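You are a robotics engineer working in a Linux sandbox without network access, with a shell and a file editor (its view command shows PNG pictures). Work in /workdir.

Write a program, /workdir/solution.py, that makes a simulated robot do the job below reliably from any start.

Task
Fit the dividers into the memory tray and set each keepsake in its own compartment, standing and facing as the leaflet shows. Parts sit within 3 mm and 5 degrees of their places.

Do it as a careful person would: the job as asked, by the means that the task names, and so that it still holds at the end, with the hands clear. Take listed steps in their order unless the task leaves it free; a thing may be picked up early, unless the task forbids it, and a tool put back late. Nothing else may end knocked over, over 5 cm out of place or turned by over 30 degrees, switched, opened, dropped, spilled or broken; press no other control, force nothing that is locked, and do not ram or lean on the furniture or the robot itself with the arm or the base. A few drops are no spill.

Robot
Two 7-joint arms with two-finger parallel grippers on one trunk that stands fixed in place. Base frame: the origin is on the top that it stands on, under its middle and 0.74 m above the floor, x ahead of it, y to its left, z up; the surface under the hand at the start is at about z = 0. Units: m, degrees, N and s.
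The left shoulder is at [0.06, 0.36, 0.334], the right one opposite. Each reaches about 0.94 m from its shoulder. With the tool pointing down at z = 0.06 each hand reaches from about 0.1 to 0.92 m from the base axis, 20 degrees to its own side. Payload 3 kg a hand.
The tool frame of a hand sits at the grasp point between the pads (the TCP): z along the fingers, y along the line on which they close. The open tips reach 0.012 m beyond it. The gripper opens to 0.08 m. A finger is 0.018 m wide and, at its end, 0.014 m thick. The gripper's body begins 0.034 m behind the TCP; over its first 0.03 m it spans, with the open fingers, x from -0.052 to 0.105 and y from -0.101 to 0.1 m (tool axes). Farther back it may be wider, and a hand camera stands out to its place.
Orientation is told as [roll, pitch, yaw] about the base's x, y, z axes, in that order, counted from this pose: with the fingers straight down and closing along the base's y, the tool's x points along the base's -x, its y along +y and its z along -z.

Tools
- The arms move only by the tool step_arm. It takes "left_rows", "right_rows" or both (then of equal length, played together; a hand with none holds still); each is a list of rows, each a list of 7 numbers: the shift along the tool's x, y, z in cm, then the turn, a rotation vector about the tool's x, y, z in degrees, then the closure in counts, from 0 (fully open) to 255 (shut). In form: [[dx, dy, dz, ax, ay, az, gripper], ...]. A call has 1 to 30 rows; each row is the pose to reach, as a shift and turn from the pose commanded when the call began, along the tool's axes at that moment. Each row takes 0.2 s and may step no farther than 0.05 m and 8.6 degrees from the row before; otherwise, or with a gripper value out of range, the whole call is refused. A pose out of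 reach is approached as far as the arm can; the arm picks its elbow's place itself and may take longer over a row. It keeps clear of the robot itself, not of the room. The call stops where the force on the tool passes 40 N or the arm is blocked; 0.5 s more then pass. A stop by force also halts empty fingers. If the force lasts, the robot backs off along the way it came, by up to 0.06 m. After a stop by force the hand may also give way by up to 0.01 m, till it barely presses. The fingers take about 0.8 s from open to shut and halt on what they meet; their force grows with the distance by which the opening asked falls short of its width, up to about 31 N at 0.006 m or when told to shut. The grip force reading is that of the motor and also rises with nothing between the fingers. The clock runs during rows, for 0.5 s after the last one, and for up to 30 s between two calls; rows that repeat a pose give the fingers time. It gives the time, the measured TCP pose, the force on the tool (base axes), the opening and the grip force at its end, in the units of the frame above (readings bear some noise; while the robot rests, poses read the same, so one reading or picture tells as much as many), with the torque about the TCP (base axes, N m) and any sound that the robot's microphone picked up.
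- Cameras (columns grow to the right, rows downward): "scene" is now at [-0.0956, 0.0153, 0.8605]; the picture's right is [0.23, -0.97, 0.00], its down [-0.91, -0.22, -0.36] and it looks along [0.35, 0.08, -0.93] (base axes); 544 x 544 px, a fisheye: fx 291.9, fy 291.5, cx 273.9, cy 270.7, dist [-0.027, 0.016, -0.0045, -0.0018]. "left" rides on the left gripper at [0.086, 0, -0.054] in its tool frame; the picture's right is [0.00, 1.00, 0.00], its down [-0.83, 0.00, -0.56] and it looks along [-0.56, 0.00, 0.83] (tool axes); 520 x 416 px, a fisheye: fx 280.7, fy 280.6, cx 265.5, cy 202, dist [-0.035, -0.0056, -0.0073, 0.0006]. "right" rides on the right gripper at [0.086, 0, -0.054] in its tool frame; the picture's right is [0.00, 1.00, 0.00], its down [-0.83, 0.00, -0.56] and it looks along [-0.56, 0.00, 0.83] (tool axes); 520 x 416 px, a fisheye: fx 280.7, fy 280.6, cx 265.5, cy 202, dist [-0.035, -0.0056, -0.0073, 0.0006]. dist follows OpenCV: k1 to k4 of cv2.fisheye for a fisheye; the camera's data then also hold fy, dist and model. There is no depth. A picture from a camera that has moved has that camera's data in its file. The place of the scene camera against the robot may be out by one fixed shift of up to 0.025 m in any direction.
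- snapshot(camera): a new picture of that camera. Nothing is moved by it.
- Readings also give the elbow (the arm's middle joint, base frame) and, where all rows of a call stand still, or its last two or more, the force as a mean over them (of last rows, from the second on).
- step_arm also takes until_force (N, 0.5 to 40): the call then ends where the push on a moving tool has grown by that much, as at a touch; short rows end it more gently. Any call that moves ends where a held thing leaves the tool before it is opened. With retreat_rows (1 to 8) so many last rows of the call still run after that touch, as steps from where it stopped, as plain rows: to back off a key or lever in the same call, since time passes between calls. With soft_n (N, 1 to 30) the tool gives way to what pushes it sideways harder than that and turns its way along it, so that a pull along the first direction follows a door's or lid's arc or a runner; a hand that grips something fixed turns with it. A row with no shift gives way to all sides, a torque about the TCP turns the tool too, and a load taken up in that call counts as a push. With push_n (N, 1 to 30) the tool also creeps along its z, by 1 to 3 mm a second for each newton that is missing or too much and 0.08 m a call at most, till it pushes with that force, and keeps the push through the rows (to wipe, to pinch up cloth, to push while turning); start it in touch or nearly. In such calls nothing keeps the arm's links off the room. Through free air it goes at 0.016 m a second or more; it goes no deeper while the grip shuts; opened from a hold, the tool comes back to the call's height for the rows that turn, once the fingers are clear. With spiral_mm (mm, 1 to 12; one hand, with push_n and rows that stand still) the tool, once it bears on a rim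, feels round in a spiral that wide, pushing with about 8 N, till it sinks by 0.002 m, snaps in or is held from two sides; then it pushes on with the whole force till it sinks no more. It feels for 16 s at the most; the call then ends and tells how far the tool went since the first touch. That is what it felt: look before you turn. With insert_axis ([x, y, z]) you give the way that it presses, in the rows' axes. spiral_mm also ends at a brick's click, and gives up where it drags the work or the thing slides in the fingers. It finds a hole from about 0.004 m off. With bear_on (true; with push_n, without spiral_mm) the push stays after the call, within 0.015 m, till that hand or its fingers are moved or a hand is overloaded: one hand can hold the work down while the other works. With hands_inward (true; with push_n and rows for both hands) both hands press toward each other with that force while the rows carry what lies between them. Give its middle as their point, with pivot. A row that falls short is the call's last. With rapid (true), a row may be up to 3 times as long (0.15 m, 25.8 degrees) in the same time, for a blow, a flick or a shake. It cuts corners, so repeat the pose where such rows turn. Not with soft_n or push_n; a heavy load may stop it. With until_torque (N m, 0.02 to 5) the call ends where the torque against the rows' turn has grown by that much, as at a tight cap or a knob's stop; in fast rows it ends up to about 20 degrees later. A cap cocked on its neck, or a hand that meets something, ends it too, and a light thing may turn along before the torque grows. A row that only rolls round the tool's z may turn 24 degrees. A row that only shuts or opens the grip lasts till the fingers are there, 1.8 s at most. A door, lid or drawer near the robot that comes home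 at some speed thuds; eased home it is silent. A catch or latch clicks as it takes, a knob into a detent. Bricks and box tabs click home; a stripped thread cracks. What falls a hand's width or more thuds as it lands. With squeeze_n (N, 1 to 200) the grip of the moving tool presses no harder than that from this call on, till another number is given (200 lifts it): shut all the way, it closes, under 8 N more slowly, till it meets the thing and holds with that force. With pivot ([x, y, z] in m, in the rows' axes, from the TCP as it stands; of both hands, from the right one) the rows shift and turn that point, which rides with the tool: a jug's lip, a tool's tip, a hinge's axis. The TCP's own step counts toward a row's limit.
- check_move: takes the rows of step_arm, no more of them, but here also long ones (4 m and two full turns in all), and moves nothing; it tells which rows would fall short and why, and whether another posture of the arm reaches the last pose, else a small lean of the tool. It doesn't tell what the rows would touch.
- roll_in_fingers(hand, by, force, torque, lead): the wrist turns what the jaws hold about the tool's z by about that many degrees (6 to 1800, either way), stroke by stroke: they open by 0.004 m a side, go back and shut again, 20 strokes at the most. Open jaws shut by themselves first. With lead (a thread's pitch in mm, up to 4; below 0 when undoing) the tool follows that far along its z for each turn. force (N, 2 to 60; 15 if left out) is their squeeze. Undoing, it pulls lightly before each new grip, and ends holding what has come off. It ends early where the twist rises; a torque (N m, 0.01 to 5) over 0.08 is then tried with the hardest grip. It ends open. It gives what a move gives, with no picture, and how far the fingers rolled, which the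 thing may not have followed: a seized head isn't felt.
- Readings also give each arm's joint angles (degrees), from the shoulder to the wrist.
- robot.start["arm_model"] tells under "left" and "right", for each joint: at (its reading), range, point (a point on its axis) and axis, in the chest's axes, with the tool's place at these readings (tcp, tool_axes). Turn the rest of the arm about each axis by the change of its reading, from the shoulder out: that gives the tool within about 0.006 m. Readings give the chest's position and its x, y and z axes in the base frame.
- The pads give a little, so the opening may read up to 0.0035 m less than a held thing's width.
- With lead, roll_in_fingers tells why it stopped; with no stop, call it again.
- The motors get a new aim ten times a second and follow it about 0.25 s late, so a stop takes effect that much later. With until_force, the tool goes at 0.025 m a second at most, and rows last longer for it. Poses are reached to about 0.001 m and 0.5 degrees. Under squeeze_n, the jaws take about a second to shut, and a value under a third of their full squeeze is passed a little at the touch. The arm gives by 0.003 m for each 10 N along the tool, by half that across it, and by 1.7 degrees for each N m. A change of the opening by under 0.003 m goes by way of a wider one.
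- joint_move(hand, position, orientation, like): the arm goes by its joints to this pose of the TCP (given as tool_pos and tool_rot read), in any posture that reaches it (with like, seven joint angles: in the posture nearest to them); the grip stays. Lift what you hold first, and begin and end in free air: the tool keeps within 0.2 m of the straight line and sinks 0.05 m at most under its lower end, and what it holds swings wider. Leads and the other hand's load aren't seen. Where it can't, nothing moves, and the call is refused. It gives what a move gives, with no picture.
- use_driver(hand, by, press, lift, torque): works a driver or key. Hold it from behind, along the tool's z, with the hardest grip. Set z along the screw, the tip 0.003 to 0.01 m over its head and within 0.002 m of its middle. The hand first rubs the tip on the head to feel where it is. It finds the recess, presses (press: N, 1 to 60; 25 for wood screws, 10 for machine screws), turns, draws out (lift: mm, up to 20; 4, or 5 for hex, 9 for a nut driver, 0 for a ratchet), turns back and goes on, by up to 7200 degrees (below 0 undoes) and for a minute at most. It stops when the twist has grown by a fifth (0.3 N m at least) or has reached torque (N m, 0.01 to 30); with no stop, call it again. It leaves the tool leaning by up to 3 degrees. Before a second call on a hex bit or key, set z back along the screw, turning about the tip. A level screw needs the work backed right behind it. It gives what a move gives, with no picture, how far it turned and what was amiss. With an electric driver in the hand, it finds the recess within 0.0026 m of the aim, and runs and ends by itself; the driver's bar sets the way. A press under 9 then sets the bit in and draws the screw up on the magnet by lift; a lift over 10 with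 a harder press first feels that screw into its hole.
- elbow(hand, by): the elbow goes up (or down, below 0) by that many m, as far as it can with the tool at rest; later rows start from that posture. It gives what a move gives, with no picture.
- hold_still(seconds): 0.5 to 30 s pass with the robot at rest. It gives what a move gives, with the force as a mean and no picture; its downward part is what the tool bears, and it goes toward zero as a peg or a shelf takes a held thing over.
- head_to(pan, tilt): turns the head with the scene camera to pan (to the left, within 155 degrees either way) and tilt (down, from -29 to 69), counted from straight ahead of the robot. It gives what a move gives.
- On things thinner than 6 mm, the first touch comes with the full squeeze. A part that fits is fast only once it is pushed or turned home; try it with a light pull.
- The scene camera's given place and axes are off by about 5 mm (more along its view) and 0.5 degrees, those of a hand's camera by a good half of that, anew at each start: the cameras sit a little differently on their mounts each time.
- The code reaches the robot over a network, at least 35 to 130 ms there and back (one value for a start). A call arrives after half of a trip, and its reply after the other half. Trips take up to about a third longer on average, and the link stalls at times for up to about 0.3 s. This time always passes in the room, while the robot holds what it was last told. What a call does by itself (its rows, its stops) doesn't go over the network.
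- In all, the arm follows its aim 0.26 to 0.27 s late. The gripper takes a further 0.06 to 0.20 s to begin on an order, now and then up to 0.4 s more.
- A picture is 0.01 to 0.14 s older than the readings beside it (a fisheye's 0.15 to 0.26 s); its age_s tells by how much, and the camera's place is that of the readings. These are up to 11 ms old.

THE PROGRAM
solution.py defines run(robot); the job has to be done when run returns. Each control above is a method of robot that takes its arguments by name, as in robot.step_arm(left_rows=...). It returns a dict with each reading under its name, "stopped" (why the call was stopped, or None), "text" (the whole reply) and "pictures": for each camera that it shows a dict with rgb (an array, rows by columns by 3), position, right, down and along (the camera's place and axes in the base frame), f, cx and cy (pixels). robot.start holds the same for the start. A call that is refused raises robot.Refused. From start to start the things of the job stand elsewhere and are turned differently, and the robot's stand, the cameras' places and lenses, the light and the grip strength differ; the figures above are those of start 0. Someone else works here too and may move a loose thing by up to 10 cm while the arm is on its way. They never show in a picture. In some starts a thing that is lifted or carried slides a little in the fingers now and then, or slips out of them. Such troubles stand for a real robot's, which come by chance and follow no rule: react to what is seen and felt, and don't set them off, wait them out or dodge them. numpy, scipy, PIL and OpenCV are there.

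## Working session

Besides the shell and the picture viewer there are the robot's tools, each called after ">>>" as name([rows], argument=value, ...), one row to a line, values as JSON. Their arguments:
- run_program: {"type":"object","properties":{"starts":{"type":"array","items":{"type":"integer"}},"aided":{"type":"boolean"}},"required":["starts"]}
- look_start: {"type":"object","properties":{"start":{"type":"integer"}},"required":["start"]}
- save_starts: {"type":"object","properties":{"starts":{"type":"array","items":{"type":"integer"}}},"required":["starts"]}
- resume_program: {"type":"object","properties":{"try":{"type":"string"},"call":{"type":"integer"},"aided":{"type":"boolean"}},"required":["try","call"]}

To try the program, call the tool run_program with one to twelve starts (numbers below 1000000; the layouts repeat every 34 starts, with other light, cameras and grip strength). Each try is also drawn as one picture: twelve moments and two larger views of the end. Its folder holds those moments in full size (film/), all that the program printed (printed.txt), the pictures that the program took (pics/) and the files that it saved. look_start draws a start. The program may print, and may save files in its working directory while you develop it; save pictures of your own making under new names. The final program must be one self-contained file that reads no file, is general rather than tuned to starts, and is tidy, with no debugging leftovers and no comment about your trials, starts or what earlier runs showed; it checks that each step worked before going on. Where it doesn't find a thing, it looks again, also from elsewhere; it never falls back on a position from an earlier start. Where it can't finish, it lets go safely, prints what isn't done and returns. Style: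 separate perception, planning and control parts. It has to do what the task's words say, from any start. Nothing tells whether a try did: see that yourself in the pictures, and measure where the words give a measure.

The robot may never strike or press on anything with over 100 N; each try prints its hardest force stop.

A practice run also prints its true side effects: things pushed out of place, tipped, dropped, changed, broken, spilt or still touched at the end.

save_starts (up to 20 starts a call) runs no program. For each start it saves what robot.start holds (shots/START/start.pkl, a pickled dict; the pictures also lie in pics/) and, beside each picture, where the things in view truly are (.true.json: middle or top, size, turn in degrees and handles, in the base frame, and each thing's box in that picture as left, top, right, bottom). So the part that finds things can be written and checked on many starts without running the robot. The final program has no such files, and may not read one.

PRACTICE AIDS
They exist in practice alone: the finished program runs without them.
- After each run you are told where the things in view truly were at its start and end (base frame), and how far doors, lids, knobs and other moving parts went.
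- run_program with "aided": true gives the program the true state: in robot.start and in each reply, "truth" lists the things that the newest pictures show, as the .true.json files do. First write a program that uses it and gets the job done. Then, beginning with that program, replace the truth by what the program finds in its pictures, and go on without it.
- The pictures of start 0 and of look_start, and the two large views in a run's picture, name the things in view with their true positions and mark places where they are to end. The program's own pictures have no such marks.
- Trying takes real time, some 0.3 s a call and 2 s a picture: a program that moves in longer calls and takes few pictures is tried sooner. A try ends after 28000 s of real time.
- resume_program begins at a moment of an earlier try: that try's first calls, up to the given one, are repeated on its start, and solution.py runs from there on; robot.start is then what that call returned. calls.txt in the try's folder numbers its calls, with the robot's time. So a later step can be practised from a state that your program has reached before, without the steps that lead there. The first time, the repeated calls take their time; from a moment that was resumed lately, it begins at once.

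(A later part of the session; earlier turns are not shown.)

```bash
cd /workdir; for s in 35 34 44 45 49 37; do echo "== $s"; grep -v "  tray \|stop: stopped in row" runs/020_start$s/notes.txt | awk '/\] beach hut (left|right)/{p=1} /\] sand bottle (left|right)/{p=0} p' | cut -c1-130 | tr -s ' ' | head -19; done; echo; grep "beach hut" runs/020_start35/notes.txt | tail -5
```

```text
== 35
[496] beach hut right 2.7 True Grip(width=28, tips=19, angle=0, x=0, y=0, cost=0) 0
[499] see beach hut [511.3 -14.3 0. ] -99.78 c4.4 v1.00 e0.99
[502] see beach hut [511.4 -14.2 0. ] -100.12 c4.3 v1.00 e0.90
[506] gripped 0.0273 28 [ 1. -1.4 0. ]
[507] ref [-0.1 0.6 -0. ] 0.2
[512] held [-0.1 -0.1 0.1] [ 0. -0.1 -0. ] 1.0 1.0
[515] held [-0.1 -0.2 0. ] [ 0. -1.4 -0.1] 0.97 0.95
[518] held [-0.2 -0.1 0. ] [ 0. -1.5 -0. ] 0.97 0.98
[520] down 0.0062 [-0. -0.1 5.2]
[524] error beach hut [ 3.3 -0. 0. ] [ 0. 0. -4.] 0.48
[524] see beach hut [446.2 236.3 10. ] -5.29 c3.6 v1.00 e0.48
[527] error beach hut [ 9.2 -0.2 0. ] [ 0. 0. -4.2] 0.68
[527] beach hut: no hand can get at it
[531] error beach hut [ 8.2 -0.3 0. ] [ 0. 0. -3.8] 0.69
[531] beach hut: no hand can get at it
[534] error beach hut [ 8.1 -0.6 0. ] [ 0. 0. -3.7] 0.62
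[534] beach hut: no hand can get at it
[538] error beach hut [ 8.2 -0.3 0. ] [ 0. 0. -4.1] 0.63
[538] beach hut: no hand can get at it
== 34
[1243] beach hut left 3.4 True Grip(width=28, tips=19, angle=0, x=0, y=0, cost=0) 0
[1249] see beach hut [ 285.6 -197. -0. ] -137.74 c4.5 v1.00 e0.95
[1252] see beach hut [ 285.4 -197.4 -0. ] -138.53 c4.4 v1.00 e0.89
[1255] gripped 0.0272 28 [-0.2 0.1 1.6]
[1256] ref [-0.3 0.7 0. ] -0.5
[1261] held [-0. -0. 0.3] [ 0. 2.8 -0.4] 0.96 0.98
[1264] held [ 0.1 -0.3 -0.4] [ 0. -1.1 -0.5] 0.91 0.88
[1267] held [ 0. -0.3 -0.5] [ 0. -1.1 -0.5] 0.88 0.88
[1269] down 0.0084 [-0.2 -1.1 9.5]
[1273] error beach hut [-2.5 -0.7 0. ] [ 0. 0. -8.7] 0.82
[1273] beach hut: no hand can get at it
[1276] error beach hut [-2.3 -0.4 0. ] [ 0. 0. -8.6] 0.95
[1276] beach hut: no hand can get at it
[1279] error beach hut [-2.2 -0.4 0. ] [ 0. 0. -8.5] 0.95
[1279] beach hut: no hand can get at it
[1282] error beach hut [-2.4 -0.4 0. ] [ 0. 0. -8.4] 0.91
[1282] beach hut: no hand can get at it
[1285] error beach hut [-2.3 -0.4 0. ] [ 0. 0. -8.5] 0.95
[1285] beach hut: no hand can get at it
== 44
[959] beach hut left 2.8 True Grip(width=28, tips=19, angle=0, x=0, y=0, cost=0) 0
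[963] see beach hut [ 496. -261.7 0. ] 100.25 c4.7 v1.00 e0.94
[966] see beach hut [ 496. -262.1 0. ] 100.23 c4.7 v1.00 e0.95
[969] gripped 0.0273 28 [ 0.5 0. -0.3]
[970] ref [ 0.1 0.6 -0. ] -0.5
[975] held [ 0. -0. 0.3] [-0. 2.4 0.2] 0.98 0.97
[978] held [-0. -0.3 -0.2] [-0. -1.3 0.8] 0.78 0.87
[980] held [ 0. -0.3 -0.1] [0. 1.5 0.8] 0.86 0.91
[982] down 0.0061 [ 0.2 -0.1 5.5]
[986] error beach hut [ 2.9 -0.4 0. ] [0. 0. 0.5] 0.98
[986] beach hut: no hand can get at it
[989] error beach hut [ 3. -0.8 0. ] [0. 0. 0.3] 0.97
[989] beach hut: no hand can get at it
[992] error beach hut [ 3.1 -0.8 0. ] [0. 0. 0.2] 0.99
[992] beach hut: no hand can get at it
[995] error beach hut [ 3.1 -0.8 0. ] [0. 0. 0.2] 0.97
[995] beach hut: no hand can get at it
[998] error beach hut [ 3.1 -0.8 0. ] [0. 0. 0.2] 0.97
[998] beach hut: no hand can get at it
== 45
[580] beach hut left 4.7 True Grip(width=28, tips=19, angle=0, x=0, y=0, cost=0) 0
[586] see beach hut [ 220.5 -263.3 -0. ] 172.67 c4.4 v1.00 e0.92
[589] see beach hut [ 220.3 -263.1 -0. ] 172.07 c4.3 v1.00 e0.91
[593] gripped 0.0274 28 [ 0.9 -1. 1.2]
[594] ref [ 0.5 -0. 0. ] 0.3
[600] held [-0.2 -0.4 0.9] [-0. 4.5 1.5] 0.81 0.93
[603] held [ 0.6 -0.3 -0.3] [-0. -1.2 0.4] 0.71 0.91
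[606] held [-0.4 -0.4 0.4] [0. 0.1 1.5] 0.78 0.84
[608] down 0.0069 [-0. -0.1 6.8]
[612] error beach hut [-0.4 -0.1 0. ] [0. 0. 1.5] 0.85
== 49
[551] beach hut right 3.1 True Grip(width=28, tips=19, angle=0, x=0, y=0, cost=0) 0
[557] see beach hut [394.7 -59.6 0. ] 125.93 c4.4 v1.00 e0.99
[560] see beach hut [394.6 -59.4 -0. ] 125.59 c4.2 v1.00 e0.96
[564] gripped 0.0273 28 [-1.2 -0.4 -0.2]
[565] ref [-0.1 0.3 0. ] 1.2
[570] held [-0.2 0.1 0.1] [ 0. -0.1 0.1] 0.92 0.92
[573] held [-0.2 0. 0.1] [-0. -0.1 0.1] 0.92 0.92
[576] held [-0.5 -0. 0.3] [-0. -0.1 0.1] 0.83 0.87
[578] down 0.0059 [-0.2 0.1 7.4]
[582] error beach hut [2.2 0.6 0. ] [ 0. 0. -0.9] 0.94
[582] beach hut: no hand can get at it
[585] error beach hut [1.9 0.6 0. ] [ 0. 0. -1.] 0.94
[585] beach hut: no hand can get at it
[588] error beach hut [2.1 0.7 0. ] [ 0. 0. -1.4] 0.85
[588] beach hut: no hand can get at it
[591] error beach hut [1.9 0.5 0. ] [ 0. 0. -2.] 0.93
== 37
[619] beach hut left 5.6 True Grip(width=28, tips=19, angle=0, x=0, y=0, cost=0) 15
[622] see beach hut [ 75.5 -194.4 0. ] 80.84 c4.1 v1.00 e0.83
[625] see beach hut [ 75.8 -194.4 0. ] 80.8 c4.3 v0.75 e1.00
[629] gripped 0.0274 28 [ 0.2 -0.3 0.2]
[630] ref [-0. 0.2 0. ] -0.2
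[636] held [-0.4 -0. 0.5] [ 0. 0. -0.1] 0.94 0.96
[639] held [ 0.6 -0.2 -0.2] [-0. 0. -0.1] 0.93 0.91
[641] held [ 0.6 -0.2 -0.3] [ 0. 0. -0.1] 0.9 0.9
[643] down 0.0091 [-0.5 -0.6 9.7]
[647] error beach hut [ 2.6 -3. 0. ] [0. 0. 0.] 0.81
[647] pail left 3.0 False Grip(width=33, tips=15, angle=0, x=0, y=0, cost=0) 15
[650] see pail [ 343.4 -176.2 0. ] -1.39 c4.2 v1.00 e0.68
[653] see pail [ 342.2 -176.3 -0. ] -0.66 c4.4 v1.00 e0.85
[657] gripped 0.0313 33 [-1.9 -0.1 0.6]
[671] error beach hut [ 3.5 -3.1 0. ] [0. 0. 0.6] 1.0
[671] beach hut: no hand can get at it
[674] error beach hut [ 3.1 -3.4 0. ] [ 0. 0. -0.1] 0.96
[674] beach hut: no hand can get at it
[678] error beach hut [ 3.1 -3.6 0. ] [ 0. 0. -0.2] 0.98

[566]   error beach hut [ 8.2 -0.4  0. ] [ 0.   0.  -4.3] 0.66
[694]   error beach hut [-1.5 -0.4  0. ] [0.  0.  0.8] 0.52
[694]   see beach hut [453.4 236.3  10. ] 174.84 c4.4 v1.00 e0.92
[694] beach hut: no hand can get at it
[697]   error beach hut [-1.5 -0.6  0. ] [0.  0.  1.1] 0.57
```

```bash
cd /workdir; ls; wc -l src/*.py; cat src/a_base.py src/b_kit.py
```

```text
__pycache__
build.sh
dev
pics
runs
shots
solution.py
src
start0
truth_all.py
   177 src/a_base.py
   181 src/b_kit.py
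   106 src/b_robot.py
   589 src/c_perception.py
   383 src/d_planning.py
   237 src/e_control.py
   381 src/f_task.py
  2054 total
"""Fits the dividers into the memory tray and sets each keepsake in its compartment.

Parts of this file:
  geometry    poses and solids
  the kit     shapes of the things, and where the leaflet wants them
  perception  cameras, finding things, fitting their shapes to pictures
  planning    arm postures, clearance, paths, choice of hand and grip
  control     guarded motions of the robot
  the job     the steps in the leaflet's order, each checked before the next

Lengths are in metres (in millimetres where shapes are written down), angles in degrees,
poses are 4 x 4 matrices in the base frame.
"""
from dataclasses import dataclass, field, replace
from itertools import product

import cv2
import numpy as np
from scipy import ndimage
from scipy.optimize import least_squares, linear_sum_assignment
from scipy.sparse.csgraph import dijkstra
from scipy.spatial import ConvexHull
from scipy.spatial.transform import Rotation

MM = 1e-3
HANDS = ("left", "right")


# ======================================================================================
# Geometry
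# ======================================================================================

def turn(axis, degrees):
    """Rotation matrices about "x", "y" or "z", one for each angle."""
    k = "xyz".index(axis)
    i, j = (k + 1) % 3, (k + 2) % 3
    angle = np.radians(degrees)
    matrix = np.zeros(np.shape(angle) + (3, 3))
    matrix[..., k, k] = 1
    matrix[..., i, i] = matrix[..., j, j] = np.cos(angle)
    matrix[..., j, i] = np.sin(angle)
    matrix[..., i, j] = -np.sin(angle)
    return matrix


def pose(position=(0, 0, 0), rotation=None):
    matrix = np.eye(4)
    matrix[:3, 3] = position
    if rotation is not None:
        matrix[:3, :3] = rotation
    return matrix


def flat_pose(x, y, yaw=0.0, z=0.0):
    return pose((x, y, z), turn("z", yaw))


def twist(vector):
    """The pose of a shift (m) and a rotation vector (rad)."""
    return pose(vector[:3], Rotation.from_rotvec(vector[3:]).as_matrix())


def inverse(frame):
    return pose(-frame[:3, :3].T @ frame[:3, 3], frame[:3, :3].T)


def apply(frame, points):
    return np.asarray(points) @ frame[:3, :3].T + frame[:3, 3]


def raised(frame, height):
    return pose((0, 0, height)) @ frame


def yaw_of(frame):
    return np.degrees(np.arctan2(frame[1, 0], frame[0, 0]))


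def tilt_of(frame):
    return np.degrees(np.arccos(np.clip(frame[2, 2], -1, 1)))


def rotation_vector(matrix):
    return Rotation.from_matrix(matrix[:3, :3]).as_rotvec(degrees=True)


def difference(a, b):
    """Distance and angle between two poses."""
    return np.linalg.norm(a[:3, 3] - b[:3, 3]), np.linalg.norm(rotation_vector(inverse(a) @ b))


def nearest(frames, frame):
    return min(frames, key=lambda other: difference(other, frame)[1])


def wrap(angle, period=360.0):
    return (angle + period / 2) % period - period / 2


def unit(vector):
    return vector / (np.linalg.norm(vector, axis=-1, keepdims=True) + 1e-12)


def box(x, y, z):
    """Corners of a box from its ranges along the three axes."""
    return np.array(list(product(x, y, z)), float)


def prism(outline, bottom, top):
    return np.array([(x, y, z) for x, y in outline for z in (bottom, top)], float)


def circle(radius, centre=(0, 0), sides=24):
    angles = np.linspace(0, 2 * np.pi, sides, endpoint=False)
    return np.column_stack([np.cos(angles), np.sin(angles)]) * radius + centre


def lathe(*rings, sides=24):
    """Corners of a round body from (radius, height) pairs."""
    return np.array([(x, y, z) for radius, z in rings for x, y in circle(radius, sides=sides)])


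class Solid:
    """A union of convex pieces, each given as (paint, corners in mm)."""

    def __init__(self, *pieces, spacing=1.5):
        planes, paints, starts, points, tangents = [], [], [], [], []
        for paint, corners in pieces:
            hull = ConvexHull(corners * MM)
            _, first, face_of = np.unique(hull.equations.round(6), axis=0,
                                          return_index=True, return_inverse=True)
            starts.append(len(planes))
            planes.extend(hull.equations[first])
            paints.extend([PAINT_NAMES.index(paint)] * len(first))
            for facet, k in product(range(len(hull.simplices)), range(3)):
                if face_of[facet] < face_of[hull.neighbors[facet, k]]:
                    a, b = hull.points[np.delete(hull.simplices[facet], k)]
                    count = int(round(np.linalg.norm(b - a) / (spacing * MM)))
                    points.extend(a + (b - a) * (i + 0.5) / count for i in range(count))
                    tangents.extend([unit(b - a)] * count)
        self.planes, self.paints, self.starts = np.array(planes), np.array(paints), np.array(starts)
        self.piece_of = np.searchsorted(self.starts, np.arange(len(planes)), side="right") - 1
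        _, distinct = np.unique((np.array(points) / (0.4 * MM)).round(), axis=0, return_index=True)
        self.edge_points = np.array(points)[distinct]
        self.edge_tangents = np.array(tangents)[distinct]
        corners = np.vstack([corners for _, corners in pieces]) * MM
        self.corners = corners[ConvexHull(corners).vertices]
        self.low, self.high = corners.min(0), corners.max(0)
        self.centre = (self.low + self.high) / 2
        self.radius = np.linalg.norm(corners - self.centre, axis=1).max()
        self.grain = min(self.radius / 18, (self.high - self.low).min() / 2.5)   # a step that resolves its shape
        self.reach = np.linalg.norm(corners, axis=1).max()

    def cast(self, origin, rays):
        """Distance to the first face that each ray meets (inf for none), and that face."""
        depth, face = np.full(len(rays), np.inf), np.zeros(len(rays), int)
        offset = self.centre - origin
        near = np.flatnonzero(offset @ offset - (rays @ offset) ** 2 < self.radius ** 2)
        if len(near):
            slope = rays[near] @ self.planes[:, :3].T
            slope[np.abs(slope) < 1e-9] = 1e-9
            reach = -(self.planes[:, :3] @ origin + self.planes[:, 3]) / slope
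            entries = np.where(slope < 0, reach, -np.inf)
            enter = np.maximum.reduceat(entries, self.starts, axis=1)
            leave = np.minimum.reduceat(np.where(slope > 0, reach, np.inf), self.starts, axis=1)
            enter[(enter > leave) | (enter < 0)] = np.inf
            piece = enter.argmin(axis=1)
            depth[near] = enter.min(axis=1)
            face[near] = np.where(self.piece_of == piece[:, None], entries, -np.inf).argmax(axis=1)
        return depth, face

    def distance(self, points):
        """About how far the points are from the solid; below 0 inside."""
        heights = points @ self.planes[:, :3].T + self.planes[:, 3]
        return np.maximum.reduceat(heights, self.starts, axis=-1).min(axis=-1)


# ======================================================================================
# The kit
# ======================================================================================

# Colours of upward faces as a camera without a colour cast sees them beside the mat.
PAINTS = {
    "mat": (61, 80, 101), "walnut": (90, 68, 51), "lining": (184, 172, 150), "slot": (45, 34, 24),
    "pink": (174, 128, 143), "card": (70, 92, 124), "beech": (152, 128, 100), "oak": (100, 76, 55),
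    "paper": (165, 160, 155), "white": (180, 176, 168), "navy": (42, 62, 108), "sky": (105, 134, 161),
    "sea": (67, 109, 117), "sand": (156, 136, 111), "orange": (148, 88, 56), "dusk": (70, 55, 66),
    "glow": (144, 98, 70), "yellow": (177, 148, 47), "red": (145, 48, 51), "teal": (40, 88, 90),
    "green": (62, 108, 62), "purple": (46, 30, 70), "brass": (106, 93, 56), "needle": (42, 44, 48),
    "glass": (134, 117, 90), "cork": (108, 82, 58), "hidden": (0, 0, 0),
}
PAINT_NAMES = list(PAINTS)
MAT, HIDDEN = PAINT_NAMES.index("mat"), PAINT_NAMES.index("hidden")

PITCH = 62          # from one compartment to the next, mm
FLOOR, RIM = 10, 34  # heights of the tray's floor and of its rim and fitted dividers, mm
SLOT_WIDTH, SLOT_DEPTH = 4.8, 4.6
GROOVES = (-84, -42, 0, 42, 84)   # across the holder, mm
GROOVE_FLOOR = 6
SHIFT_ALLOWED, TURN_ALLOWED = 3 * MM, 5   # how far from its place a part may sit


def print_on(paint, outline, height, layer=1):
    """A flat print on a top face."""
    return paint, prism(outline, height - 0.5, height + 0.03 * layer)


def rectangle(x, y):
    return list(product(x, y))


def tray_solid(slots):
    half, deep = SLOT_WIDTH / 2, SLOT_DEPTH
    pieces = [("lining", box((-122, 122), (-91, 91), (0, FLOOR))),
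              print_on("pink", rectangle((-58, -4), (35, 89)), FLOOR),
              print_on("card", rectangle((66, 120), (-89, -35)), FLOOR)]
    for s in (-1, 1):
        pieces += [("walnut", box((-135, 135), (91 * s, 104 * s), (0, RIM))),
                   ("walnut", box((122 * s, 135 * s), (-91, 91), (0, RIM)))]
        if slots:
            pieces += [("slot", box((x - half, x + half), (90.97 * s, (91 + deep) * s), (FLOOR, RIM + 0.03)))
                       for x in (-PITCH, 0, PITCH)]
            pieces += [("slot", box((121.97 * s, (122 + deep) * s), (y - half, y + half), (FLOOR, RIM + 0.03)))
                       for y in (-PITCH / 2, PITCH / 2)]
    return Solid(*pieces, spacing=3)


def divider_solid(length, notches, whole, notched):
    """A strip that is whole over one range of heights and notched over the other."""
    ends = [-length / 2, *(x + side for x in notches for side in (-2.4, 2.4)), length / 2]
    teeth = [("beech", box(ends[i:i + 2], (-2, 2), notched)) for i in range(0, len(ends), 2)]
    return Solid(("beech", box((-length / 2, length / 2), (-2, 2), whole)), *teeth, spacing=2)


def holder_solid(loaded):
    pieces = [("oak", box((-60, 60), (y + 2.5 * s, y + 9 * s), (GROOVE_FLOOR, 15)))
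              for y in GROOVES for s in (-1, 1)]
    if loaded:
        pieces += [("beech", box((-95, 95), (y - 2, y + 2), (GROOVE_FLOOR, GROOVE_FLOOR + 24))) for y in GROOVES]
    return Solid(("oak", box((-60, 60), (-100, 100), (0, GROOVE_FLOOR))), *pieces, spacing=4)


def photo_solid(frame_paint, x, y, bands):
    """A framed photo of half sizes x and y; bands are (paint, lower edge, upper edge)."""
    return Solid((frame_paint, box((-x, x), (-y, y), (1.4, 17.3))),
                 print_on("white", rectangle((2 - x, x - 2), (2 - y, y - 2)), 17.8),
                 *(print_on(paint, rectangle((4.5 - x, x - 4.5), edges), 17.8, 2) for paint, *edges in bands))


def pointed(paint, angles, tip, root, spread, bottom, top):
    """Kites from the middle outward, such as the points of a star."""
    def at(radius, angle):
        return radius * np.cos(np.radians(angle)), radius * np.sin(np.radians(angle))
    return [(paint, prism([(0, 0), at(root, a - spread), at(tip, a), at(root, a + spread)], bottom, top))
            for a in angles]


HALF_HEART = [(0, -15.5), (4.5, -10.3), (13.5, -2.5), (17.3, 2.5), (19, 8), (17.8, 13), (14.3, 16.3),
              (9, 17.4), (4, 15.5), (0, 10)]

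TRAY = tray_solid(slots=True)
HOLDER, LOADED_HOLDER = holder_solid(loaded=False), holder_solid(loaded=True)
LEAFLET = Solid(("paper", np.vstack([box((-210, 210), (-96, 96), (0,)), box((-210, 210), (38, 42), (265,))])),
                spacing=10)
LONG_DIVIDER = divider_solid(252, (-PITCH, 0, PITCH), whole=(0, 12), notched=(12, 24))
SHORT_DIVIDER = divider_solid(190, (-PITCH / 2, PITCH / 2), whole=(12, 24), notched=(0, 12))

# The keepsakes as they show in pictures, where their lowest millimetre is lost in shadow.
BEACH_PHOTO = photo_solid("navy", 21.8, 16.8, [("sand", -12.3, -7), ("sea", -7, 2), ("sky", 2, 12.3)])
SUNSET_PHOTO = photo_solid("orange", 16.8, 21.8, [("dusk", -17.3, -3), ("glow", -3, 9), ("dusk", 9, 17.3)])
STAR = Solid(*pointed("yellow", range(90, 450, 72), 20, 10.8, 36, 1.3, 16.5))
HEART = Solid(*(("red", prism([(s * x, y) for x, y in HALF_HEART], 0.5, 16.5)) for s in (-1, 1)))
COMPASS = Solid(("brass", lathe((17.8, 0.8), (17.8, 15.4), (16.6, 17))), print_on("white", circle(15.1), 17),
                *pointed("needle", range(0, 360, 90), 14.3, 3.3, 45, 16.5, 17.06))
BOAT = Solid(("teal", prism([(-20.5, 0), (20.5, 0), *rectangle((-10, 10), (-10.7, 10.7))], 1.3, 14)),
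             ("white", box((-8, 8), (-6, 6), (14, 23.2))), ("teal", lathe((3, 23.2), (3, 30.7), sides=10)))
HUT = Solid(("green", np.vstack([box((-14.9, 14.9), (-13.8, 13.8), (1.1, 22.8)), box((0,), (-13.8, 13.8), (33.6,))])),
            ("white", box((-5, 5), (-14, 14), (1.1, 19))))
PAIL = Solid(("purple", lathe((12.4, 0.6), (16.4, 27.4))))
BOTTLE = Solid(("glass", lathe((12.2, 0.6), (12.4, 24.1), (7, 31))),
               ("glass", lathe((6.8, 31), (6.8, 36), sides=16)),
               ("cork", lathe((5.7, 36), (6.1, 41.6), sides=16)))
LIGHTHOUSE = Solid(("white", lathe((13, 0.7), (12, 8.2), sides=16)), ("red", lathe((12, 8.2), (11.2, 16.2), sides=16)),
                   ("white", lathe((11.2, 16.2), (9.7, 32), sides=16)), ("white", lathe((11, 32), (11, 34.2), sides=16)),
                   ("red", lathe((5.5, 34.2), (5.5, 40.6), sides=12)), ("red", lathe((7.8, 40.6), (0.2, 46.8), sides=12)))

ROUND = 45   # the period of a round thing: the steps in which grips on it are tried


@dataclass(frozen=True)
class Grip:
    """A way to hold a thing, in its own frame (mm): the pads close along y turned by angle."""
    width: float
    tips: float      # height of the fingertips over the thing's base
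    angle: float = 0
    x: float = 0
    y: float = 0
    cost: float = 0  # of a grip that is only second best


@dataclass(eq=False)
class Thing:
    name: str
    solid: Solid
    period: int = 360    # the turn after which it looks the same
    pose: np.ndarray = None

    def covers(self, point, margin=0.0):
        """Whether a point lies over the thing, or within the margin of it."""
        return np.all(np.abs(apply(inverse(self.pose), point)[:2]) < self.solid.high[:2] + margin)

    def alike(self, frame):
        """The poses that can't be told from this one."""
        return [frame @ flat_pose(0, 0, angle) for angle in range(0, 360, self.period)]

    def turned_like(self, frame, model):
        """The pose that can't be told from the frame and is nearest to the model."""
        angle = yaw_of(inverse(frame) @ model)
        return frame @ flat_pose(0, 0, angle if self.period == ROUND else angle - wrap(angle, self.period))


@dataclass(eq=False)
class Part(Thing):
    place: np.ndarray = None    # in the tray's frame
    grips: tuple = ()
    draggable: bool = False     # it is squat and has a level top, by which the fingertips can drag it
    fitted: bool = False

    @property
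    def is_divider(self):
        return self.solid in (LONG_DIVIDER, SHORT_DIVIDER)


def leaflet_steps():
    """The parts, in the order in which the leaflet has them fitted."""
    def part(name, solid, period, column, row, *grips, yaw=0, draggable=False):
        place = flat_pose(column * PITCH * MM, row * PITCH * MM, yaw, FLOOR * MM)
        if 180 % period:
            grips += tuple(replace(grip, angle=grip.angle + 180) for grip in grips)
        return Part(name, solid, period, place=place, grips=grips, draggable=draggable)

    long_grips = [Grip(4, 11, x=x, cost=cost) for x, cost in ((0, 0), (-40, 2), (40, 3), (-93, 5), (93, 6))]
    short_grips = [Grip(4, 11, x=x, cost=cost) for x, cost in ((-8, 0), (-62, 3), (62, 5))]
    return [
        *(part("long divider", LONG_DIVIDER, 180, 0, row, *long_grips) for row in (0.5, -0.5)),
        *(part("short divider", SHORT_DIVIDER, 180, column, 0, *short_grips, yaw=90) for column in (-1, 0, 1)),
        part("beach photo", BEACH_PHOTO, 360, -1.5, 1, Grip(34, 7), Grip(44, 7, 90, cost=0.5), draggable=True),
        part("star", STAR, 72, 0.5, 1, Grip(35, 6.5, y=2.5), draggable=True),
        part("lighthouse", LIGHTHOUSE, ROUND, 1.5, 1, Grip(22, 16), Grip(22, 25.5, cost=5)),
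        part("boat", BOAT, 180, -1.5, 0, Grip(12, 14.5), Grip(16, 14.5, 90, cost=1)),
        part("compass", COMPASS, 90, -0.5, 0, *(Grip(36, 6.5, angle) for angle in (0, 30, 60)), draggable=True),
        part("heart", HEART, 360, 0.5, 0, Grip(33, 6.5, 41, -3.3, 3.8), Grip(33, 6.5, -41, 3.3, 3.8),
             Grip(38, 6.5, 90, y=7, cost=1), Grip(33, 6.5, y=1, cost=2), draggable=True),
        part("beach hut", HUT, 180, 1.5, 0, Grip(28, 19), Grip(30, 12, 90, cost=1), Grip(28, 25.5, cost=5)),
        part("sand bottle", BOTTLE, ROUND, -1.5, -1, Grip(24.6, 9), Grip(13.6, 31.5, cost=5)),
        part("sunset photo", SUNSET_PHOTO, 360, -0.5, -1, Grip(34, 7, 90), Grip(44, 7, cost=0.5), draggable=True),
        part("pail", PAIL, ROUND, 0.5, -1, Grip(33, 15), draggable=True),
    ]
```

```bash
cd /workdir; cat src/b_robot.py; cat src/e_control.py
```

```text
# ======================================================================================
# The robot's body
# ======================================================================================

SHOULDER = np.array([0.06, -0.36, 0.334])   # of the right arm; the left one is its mirror image
UPPER_ARM, FOREARM, WRIST_TO_TCP = np.array([[0.0825, 0, 0.316], [-0.0825, 0, 0.384], [-0.088, 0, 0.207]])
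MIRROR = {"left": np.diag([1.0, -1, 1, 1]), "right": np.eye(4)}
JOINT_LOW = np.array([-164, -99, -164, 6, -164, -33, -209])
JOINT_HIGH = np.array([164, 99, 164, 174, 164, 179, 119])
PARKED = np.array([0.0, -30, 0, 90, 0, 120, 0])
DOWN = pose(rotation=np.diag([-1.0, 1, -1]))   # the tool's axes at roll, pitch and yaw 0
TIP = 0.012                                    # the fingertips' reach beyond the TCP
FULL_OPENING = 0.08
PAD_WIDTH = 18                                 # mm

STAND = Solid(("hidden", lathe((51, 0), (51, 43))), ("hidden", box((-46, 33), (-30, 30), (43, 93))),
              ("hidden", box((-105, 73), (-26, 26), (93, 111))),
              ("hidden", np.vstack([prism(circle(20, (0, 0), 8), 111, 112), prism(circle(28, (-150, 0), 8), 780, 781)])),
              *(("hidden", prism([(x, side * 360 + s * y) for x, y in ((-95, 55), (-40, 95), (90, 95), (135, 40))
                                  for s in (-1, 1)], 0, 25)) for side in (-1, 1)), spacing=6)
FINGERS = {side: Solid(("hidden", box((-9, 9), (0, 14 * side), (-10, 12))),
                       ("hidden", np.vstack([box((-9, 9), (5 * side, 14 * side), (-10,)),
                                             box((-11, 11), (13 * side, 26 * side), (-26, -34))])))
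           for side in (-1, 1)}
PALM = Solid(("hidden", box((-24, 24), (-101, 101), (-34, -95))),
             ("hidden", box((-53, -24), (-24, 24), (-45, -85))),
             *(("hidden", np.array([(x, y, z) for x, z in outline for y in (-half, half)], float))
               for half, outline in ((15, [(93, -49), (108, -69), (88, -85), (71, -65)]),
                                     (8, [(24, -90), (24, -104), (80, -70), (85, -80)]))), spacing=4)

# Balls that cover each link, from the foot to the hand: x, y, z and radius in the link's frame, mm.
LINK_BALLS = [np.array(balls) * MM for balls in (
    [(0, 0, -300, 75), (-75, 0, -290, 95), (0, 0, -240, 68), (0, 0, -175, 62), (0, 0, -110, 64)],
    [(0, -55, 0, 66), (0, 55, 0, 66)],
    [(0, 0, 100, 64), (0, 0, 175, 60), (20, 0, 250, 62), (82, -50, 316, 62), (82, 50, 316, 62)],
    [(-65, 0, 70, 62), (-82, 0, 150, 58)],
    [(0, 0, -170, 62), (0, -65, -90, 45), (0, 65, -90, 45), (0, -65, 0, 58), (0, 65, 0, 58)],
    [(-10, 0, 0, 58), (-88, 0, -30, 55), (-88, 0, 30, 50)],
    [(0, 0, -130, 48), (0, -65, -130, 30), (0, 65, -130, 30), (45, 0, -85, 20), (85, 0, -62, 30),
     (-33, 0, -66, 27), *((0, y, -62, 30) for y in (-78, -39, 0, 39, 78)), (0, -30, -18, 20), (0, 30, -18, 20)])]
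BALL_LINK = np.concatenate([[link] * len(balls) for link, balls in enumerate(LINK_BALLS)])
BALL_RADIUS = np.vstack(LINK_BALLS)[:, 3]
GRIPPER_BALLS = 10   # the last so many cover what PALM and FINGERS describe more closely


def link_frames(hand, joints):
    """The frames of the links that carry balls, the tool last, for one posture or many."""
    q = np.moveaxis(np.asarray(joints, float), -1, 0)
    upper = turn("z", q[0]) @ turn("y", q[1]) @ turn("z", q[2])
    fore = upper @ turn("y", q[3])
    rolled = fore @ turn("z", q[4])
    bent = rolled @ turn("y", q[5])
    elbow = SHOULDER + upper @ UPPER_ARM
    wrist = elbow + fore @ FOREARM
    links = [(np.eye(3), SHOULDER), (turn("z", q[0]), SHOULDER), (upper, SHOULDER), (fore, elbow),
             (rolled, wrist), (bent, wrist), (bent @ turn("z", q[6]), wrist + bent @ WRIST_TO_TCP)]
    frames = np.tile(np.eye(4), (len(links), *q.shape[1:], 1, 1))
    for frame, (axes, origin) in zip(frames, links):
        frame[..., :3, :3], frame[..., :3, 3] = axes, origin
    return MIRROR[hand] @ frames @ MIRROR[hand]


def tool_at(hand, joints):
    return link_frames(hand, joints)[-1]


def carried(frames, points):
    """The points, given in each of the frames, in the base frame."""
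    return points @ np.swapaxes(frames[..., :3, :3], -1, -2) + frames[..., None, :3, 3]


def ball_centres(frames):
    return np.concatenate([carried(frame, balls[:, :3]) for frame, balls in zip(frames, LINK_BALLS)], axis=-2)


def body_balls(joints, looking=None):
    """Centres and radii of balls that cover both arms, but for the hand that is looking."""
    return np.vstack([np.column_stack([ball_centres(link_frames(hand, joints[hand])), BALL_RADIUS + 0.012])
                      [(BALL_LINK < 5) | (hand != looking)] for hand in HANDS])


def postures(hand, tool, margin=4.0):
    """Joint angles that put the tool at this pose, sampled over the last joint."""
    tool = MIRROR[hand] @ tool @ MIRROR[hand]
    q7, branch = np.array(list(product(np.arange(JOINT_LOW[6], JOINT_HIGH[6], 2.0), (-1, 1)))).T
    bent = tool[:3, :3] @ turn("z", -q7)
    wrist = tool[:3, 3] - SHOULDER - bent @ WRIST_TO_TCP
    upper, fore = np.linalg.norm([UPPER_ARM, FOREARM], axis=1)
    straight = np.arctan2(UPPER_ARM[0], UPPER_ARM[2]) - np.arctan2(FOREARM[0], FOREARM[2])
    with np.errstate(invalid="ignore"):
        q4 = np.degrees(straight + np.arccos(((wrist ** 2).sum(axis=1) - upper ** 2 - fore ** 2)
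                                             / (2 * upper * fore)))
        from_fore = turn("y", -q4) @ UPPER_ARM + FOREARM
        from_bent = np.einsum("nji,nj->ni", bent, wrist)
        spread = np.arccos(from_fore[:, 2] / np.hypot(from_bent[:, 0], from_bent[:, 2]))
    q6 = wrap(np.degrees(branch * spread - np.arctan2(from_bent[:, 0], from_bent[:, 2])) - 90) + 90
    unrolled = np.einsum("nij,nj->ni", turn("y", q6), from_bent)
    q5 = wrap(np.degrees(np.arctan2(0, from_fore[:, 0]) - np.arctan2(unrolled[:, 1], unrolled[:, 0])))
    arm = bent @ turn("y", -q6) @ turn("z", -q5) @ turn("y", -q4)
    q1, q3 = np.degrees(np.arctan2([arm[:, 1, 2], arm[:, 2, 1]], [arm[:, 0, 2], -arm[:, 2, 0]]))
    q2 = np.degrees(np.arccos(np.clip(arm[:, 2, 2], -1, 1)))
    joints = np.vstack([np.column_stack([*shoulder, q4, q5, q6, q7])
                        for shoulder in ((q1, q2, q3), (wrap(q1 + 180), -q2, wrap(q3 + 180)))])
    return joints[np.all((joints > JOINT_LOW + margin) & (joints < JOINT_HIGH - margin), axis=1)]


# ======================================================================================
# Control
# ======================================================================================

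class Setback(Exception):
    """A step didn't go as it should."""


class Slipped(Setback):
    """What the hand held has left it."""


class TrayMoved(Setback):
    """The tray isn't where it was believed to be."""


class Bumped(Setback):
    """The arm has met something where it should have been free."""


JOINT_STRIDE = np.array([45, 35, 45, 45, 60, 60, 170])   # the most that one move by joints may cover
FINEST_SHIFT, FINEST_TURN = 1 * MM, 0.5                  # the steps in which the tool moves
SHUT = 255
EMPTY = 1.2 * MM   # shut fingers that are no wider hold nothing


class Arms:
    """Moves the robot and keeps its latest readings."""

    def __init__(self, robot):
        self.robot, self.readings = robot, dict(robot.start)
        self.closure = dict.fromkeys(HANDS, 0)
        self.aim = {hand: self.tool(hand) for hand in HANDS}   # the pose that rows count from
        self.loads = {}                                        # the outline of what a hand holds, in its frame

    def call(self, control, **arguments):
        try:
            reply = getattr(self.robot, control)(**arguments)
        except self.robot.Refused as refusal:
            raise Setback(f"{control} was refused: {refusal}") from refusal
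        self.readings.update(reply)
        return reply

    def tool(self, hand):
        axes = Rotation.from_euler("xyz", self.readings[f"{hand}_tool_rot"], degrees=True).as_matrix()
        return pose(self.readings[f"{hand}_tool_pos"], axes) @ DOWN

    def joints(self, hand):
        return np.array(self.readings[f"{hand}_joint angles"])

    def opening(self, hand):
        return self.readings[f"{hand}_grip_width"]

    def torque(self, hand):
        return np.array(self.readings[f"{hand}_moment"])

    def picture(self, camera):
        return self.call("snapshot", camera=camera)["pictures"][camera]

    def wait(self, seconds):
        self.call("hold_still", seconds=seconds)

    def _moved(self, hand, reply, aim):
        """Notes where a move ended, and that the fingers still hold their load; tells whether it was stopped."""
        stopped = bool(reply["stopped"])
        if stopped: print("   stop:", reply["stopped"][:110])  # dbg
        if stopped and hand in self.loads:
            self.wait(0.5)
        self.aim[hand] = self.tool(hand) if stopped else aim
        if hand in self.loads and self.opening(hand) < EMPTY:
            del self.loads[hand]
            raise Slipped("it slipped out of the fingers")
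        return stopped

    def _rows(self, hand, poses):
        shifts = [inverse(self.aim[hand]) @ frame for frame in poses]
        return {f"{hand}_rows": [[*map(float, shift[:3, 3] * 100), *map(float, rotation_vector(shift)),
                                  self.closure[hand]] for shift in shifts]}

    def line(self, hand, target, step=0.03):
        """Poses along the straight way to the target."""
        shift = inverse(self.aim[hand]) @ target
        vector = np.array([*shift[:3, 3], *np.radians(rotation_vector(shift))])
        distance, angle = difference(self.aim[hand], target)
        count = int(np.clip(np.ceil(max(distance / step, angle / 7)), 1, 27))
        return [self.aim[hand] @ twist(vector * (k + 1) / count) for k in range(count)]

    def follow(self, hand, poses, **guards):
        """Goes through the poses; tells whether the tool was stopped on the way."""
        return self._moved(hand, self.call("step_arm", **self._rows(hand, poses), **guards), poses[-1])

    def move(self, hand, target, step=0.03, **guards):
        return self.follow(hand, self.line(hand, target, step), **guards)

    def glide(self, hand, target, step=0.03):
        """Goes straight to a pose in free air and comes to rest."""
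        if self.follow(hand, [*self.line(hand, target, step), target, target]):
            raise Bumped("the hand was stopped in free air")

    def feel(self, hand, target, step, force):
        """Goes toward a pose till the tool meets something; a touch counts only if it is felt twice."""
        return all(self.move(hand, target, pace, until_force=force) for pace in (step, step / 2))

    def trim(self, hand, target, point=(0, 0, 0)):
        """Corrects the tool by whole steps, till a point of it is as near as can be to where the target has it."""
        miss = inverse(self.tool(hand)) @ target
        angles = FINEST_TURN * np.round(rotation_vector(miss) / FINEST_TURN)
        rotation = Rotation.from_rotvec(angles, degrees=True).as_matrix()
        shift = FINEST_SHIFT * np.round((apply(miss, point) - rotation @ point) / FINEST_SHIFT)
        if np.linalg.norm(shift) > 0.012 or np.linalg.norm(angles) > 5:
            raise Setback("the hand didn't get where it was sent")
        if angles.any() or shift.any():
            self.glide(hand, self.aim[hand] @ pose(shift, rotation))
        self.aim[hand] = target

    def settle(self, hand, target, point=(0, 0, 0)):
        self.glide(hand, target)
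        self.trim(hand, target, point)

    def can_reach(self, hand, target):
        reply = self.call("check_move", **self._rows(hand, self.line(hand, target)))
        return not any("fall short" in key for key in reply)

    def preset(self, hand, opening):
        """Sets the opening for the rows to come."""
        self.closure[hand] = int(round(SHUT * (1 - min(opening / FULL_OPENING, 1))))

    def release(self, hand, opening):
        self.loads.pop(hand, None)
        self.preset(hand, opening)
        self.follow(hand, [self.aim[hand]])

    def grip(self, hand, width, load):
        """Shuts the fingers; tells whether they hold something of about that width."""
        self.release(hand, 0)
        if self.opening(hand) > EMPTY and abs(self.opening(hand) - width) < 0.006:
            self.loads[hand] = load
        return hand in self.loads

    def _stride(self, hand, joints):
        """Goes to a posture that is near: by the joints, or by rows where the robot declines that."""
        tools = tool_at(hand, np.linspace(self.joints(hand), joints, 28)[1:])
        angles = Rotation.from_matrix((tools[-1] @ DOWN)[:3, :3]).as_euler("xyz", degrees=True)
        try:
            reply = self.call("joint_move", hand=hand, position=tools[-1][:3, 3].tolist(),
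                              orientation=angles.tolist(), like=joints.tolist())
        except Setback:
            print("   joint_move refused", self.joints(hand), joints.round())  # dbg
            return self.follow(hand, tools)
        return self._moved(hand, reply, tools[-1])

    def travel(self, hand, path):
        """Goes through a list of postures."""
        for goal in path:
            start = self.joints(hand)
            strides = int(np.ceil(np.max((np.abs(goal - start) - 2) / JOINT_STRIDE)))
            for joints in np.linspace(start, goal, strides + 1)[1:]:
                if self._stride(hand, joints):
                    raise Bumped(f"the {hand} arm met something on its way")
                astray = ball_centres(link_frames(hand, self.joints(hand))) - ball_centres(link_frames(hand, joints))
                if np.linalg.norm(astray, axis=1).max() > 0.04:
                    self.aim[hand] = self.tool(hand)
                    raise Setback(f"the {hand} arm didn't get where it was sent")


class Pilot:
    """Takes the arms about on planned paths, and gets views from the cameras."""

    def __init__(self, arms, scene, planner):
        self.arms, self.scene, self.planner = arms, scene, planner
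        self.cameras = {name: Camera() for name in ("scene", *HANDS)}

    def look(self, name):
        picture = self.arms.picture(name)
        balls = body_balls({hand: self.arms.joints(hand) for hand in HANDS}, looking=name)
        hand = (self.arms.tool(name), self.arms.opening(name)) if name in HANDS else ()
        return View(picture, self.cameras[name], self.scene.table, balls, *hand)

    def travel(self, hand, joints):
        for tries_left in (2, 1, 0):
            space = Space(self.scene, hand, self.arms.joints(other(hand)), self.arms.loads.get(hand))
            path = space.path(self.arms.joints(hand), joints, seed=tries_left)
            try:
                if path is None:
                    raise Setback(f"there is no clear way for the {hand} arm")
                return self.arms.travel(hand, path)
            except Setback as setback:
                print("   travel:", setback)  # dbg
                if isinstance(setback, (Slipped, Bumped)) or not tries_left:
                    raise

    def park(self, hand):
        if np.abs(self.arms.joints(hand) - PARKED).max() > 5:
            self.travel(hand, PARKED)

    def go(self, hand, joints, tool):
        """Takes the tool to a pose, with the other arm out of the way; a pose that fails isn't planned again."""
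        self.park(other(hand))
        try:
            self.travel(hand, joints)
            self.arms.glide(hand, tool)
        except Setback as setback:
            if not isinstance(setback, Slipped):
                self.planner.refused.append((hand, tool))
            raise

    def rise(self, hand):
        """Draws the hand up from among the things on the table."""
        tool = self.arms.tool(hand)
        height = HEADROOM + 0.04 - tool[2, 3]
        if height > 0:
            self.arms.aim[hand] = tool
            self.arms.move(hand, raised(tool, height), 0.006, until_force=15)

    def overview(self):
        for hand in HANDS:
            self.park(hand)
        return self.look("scene")

    def view_of(self, point, distance, yaws, hands, leans=(0,)):
        """A view of a point from the handiest of these hands and headings; None if there is none."""
        tools = [viewpoint(point, distance, yaw, lean) for yaw, lean in product(yaws, leans)]
        for _ in range(3):
            (cost, tool, joints), hand = min(((self.planner.viewing(hand, tools, self.arms.joints(hand)), hand)
                                              for hand in hands), key=lambda option: option[0][0])
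            if cost > 7:
                break
            try:
                self.go(hand, joints, tool)
                return self.look(hand)
            except Setback as setback:
                print("   view:", setback)  # dbg
                if isinstance(setback, Bumped):
                    break
        return None
```

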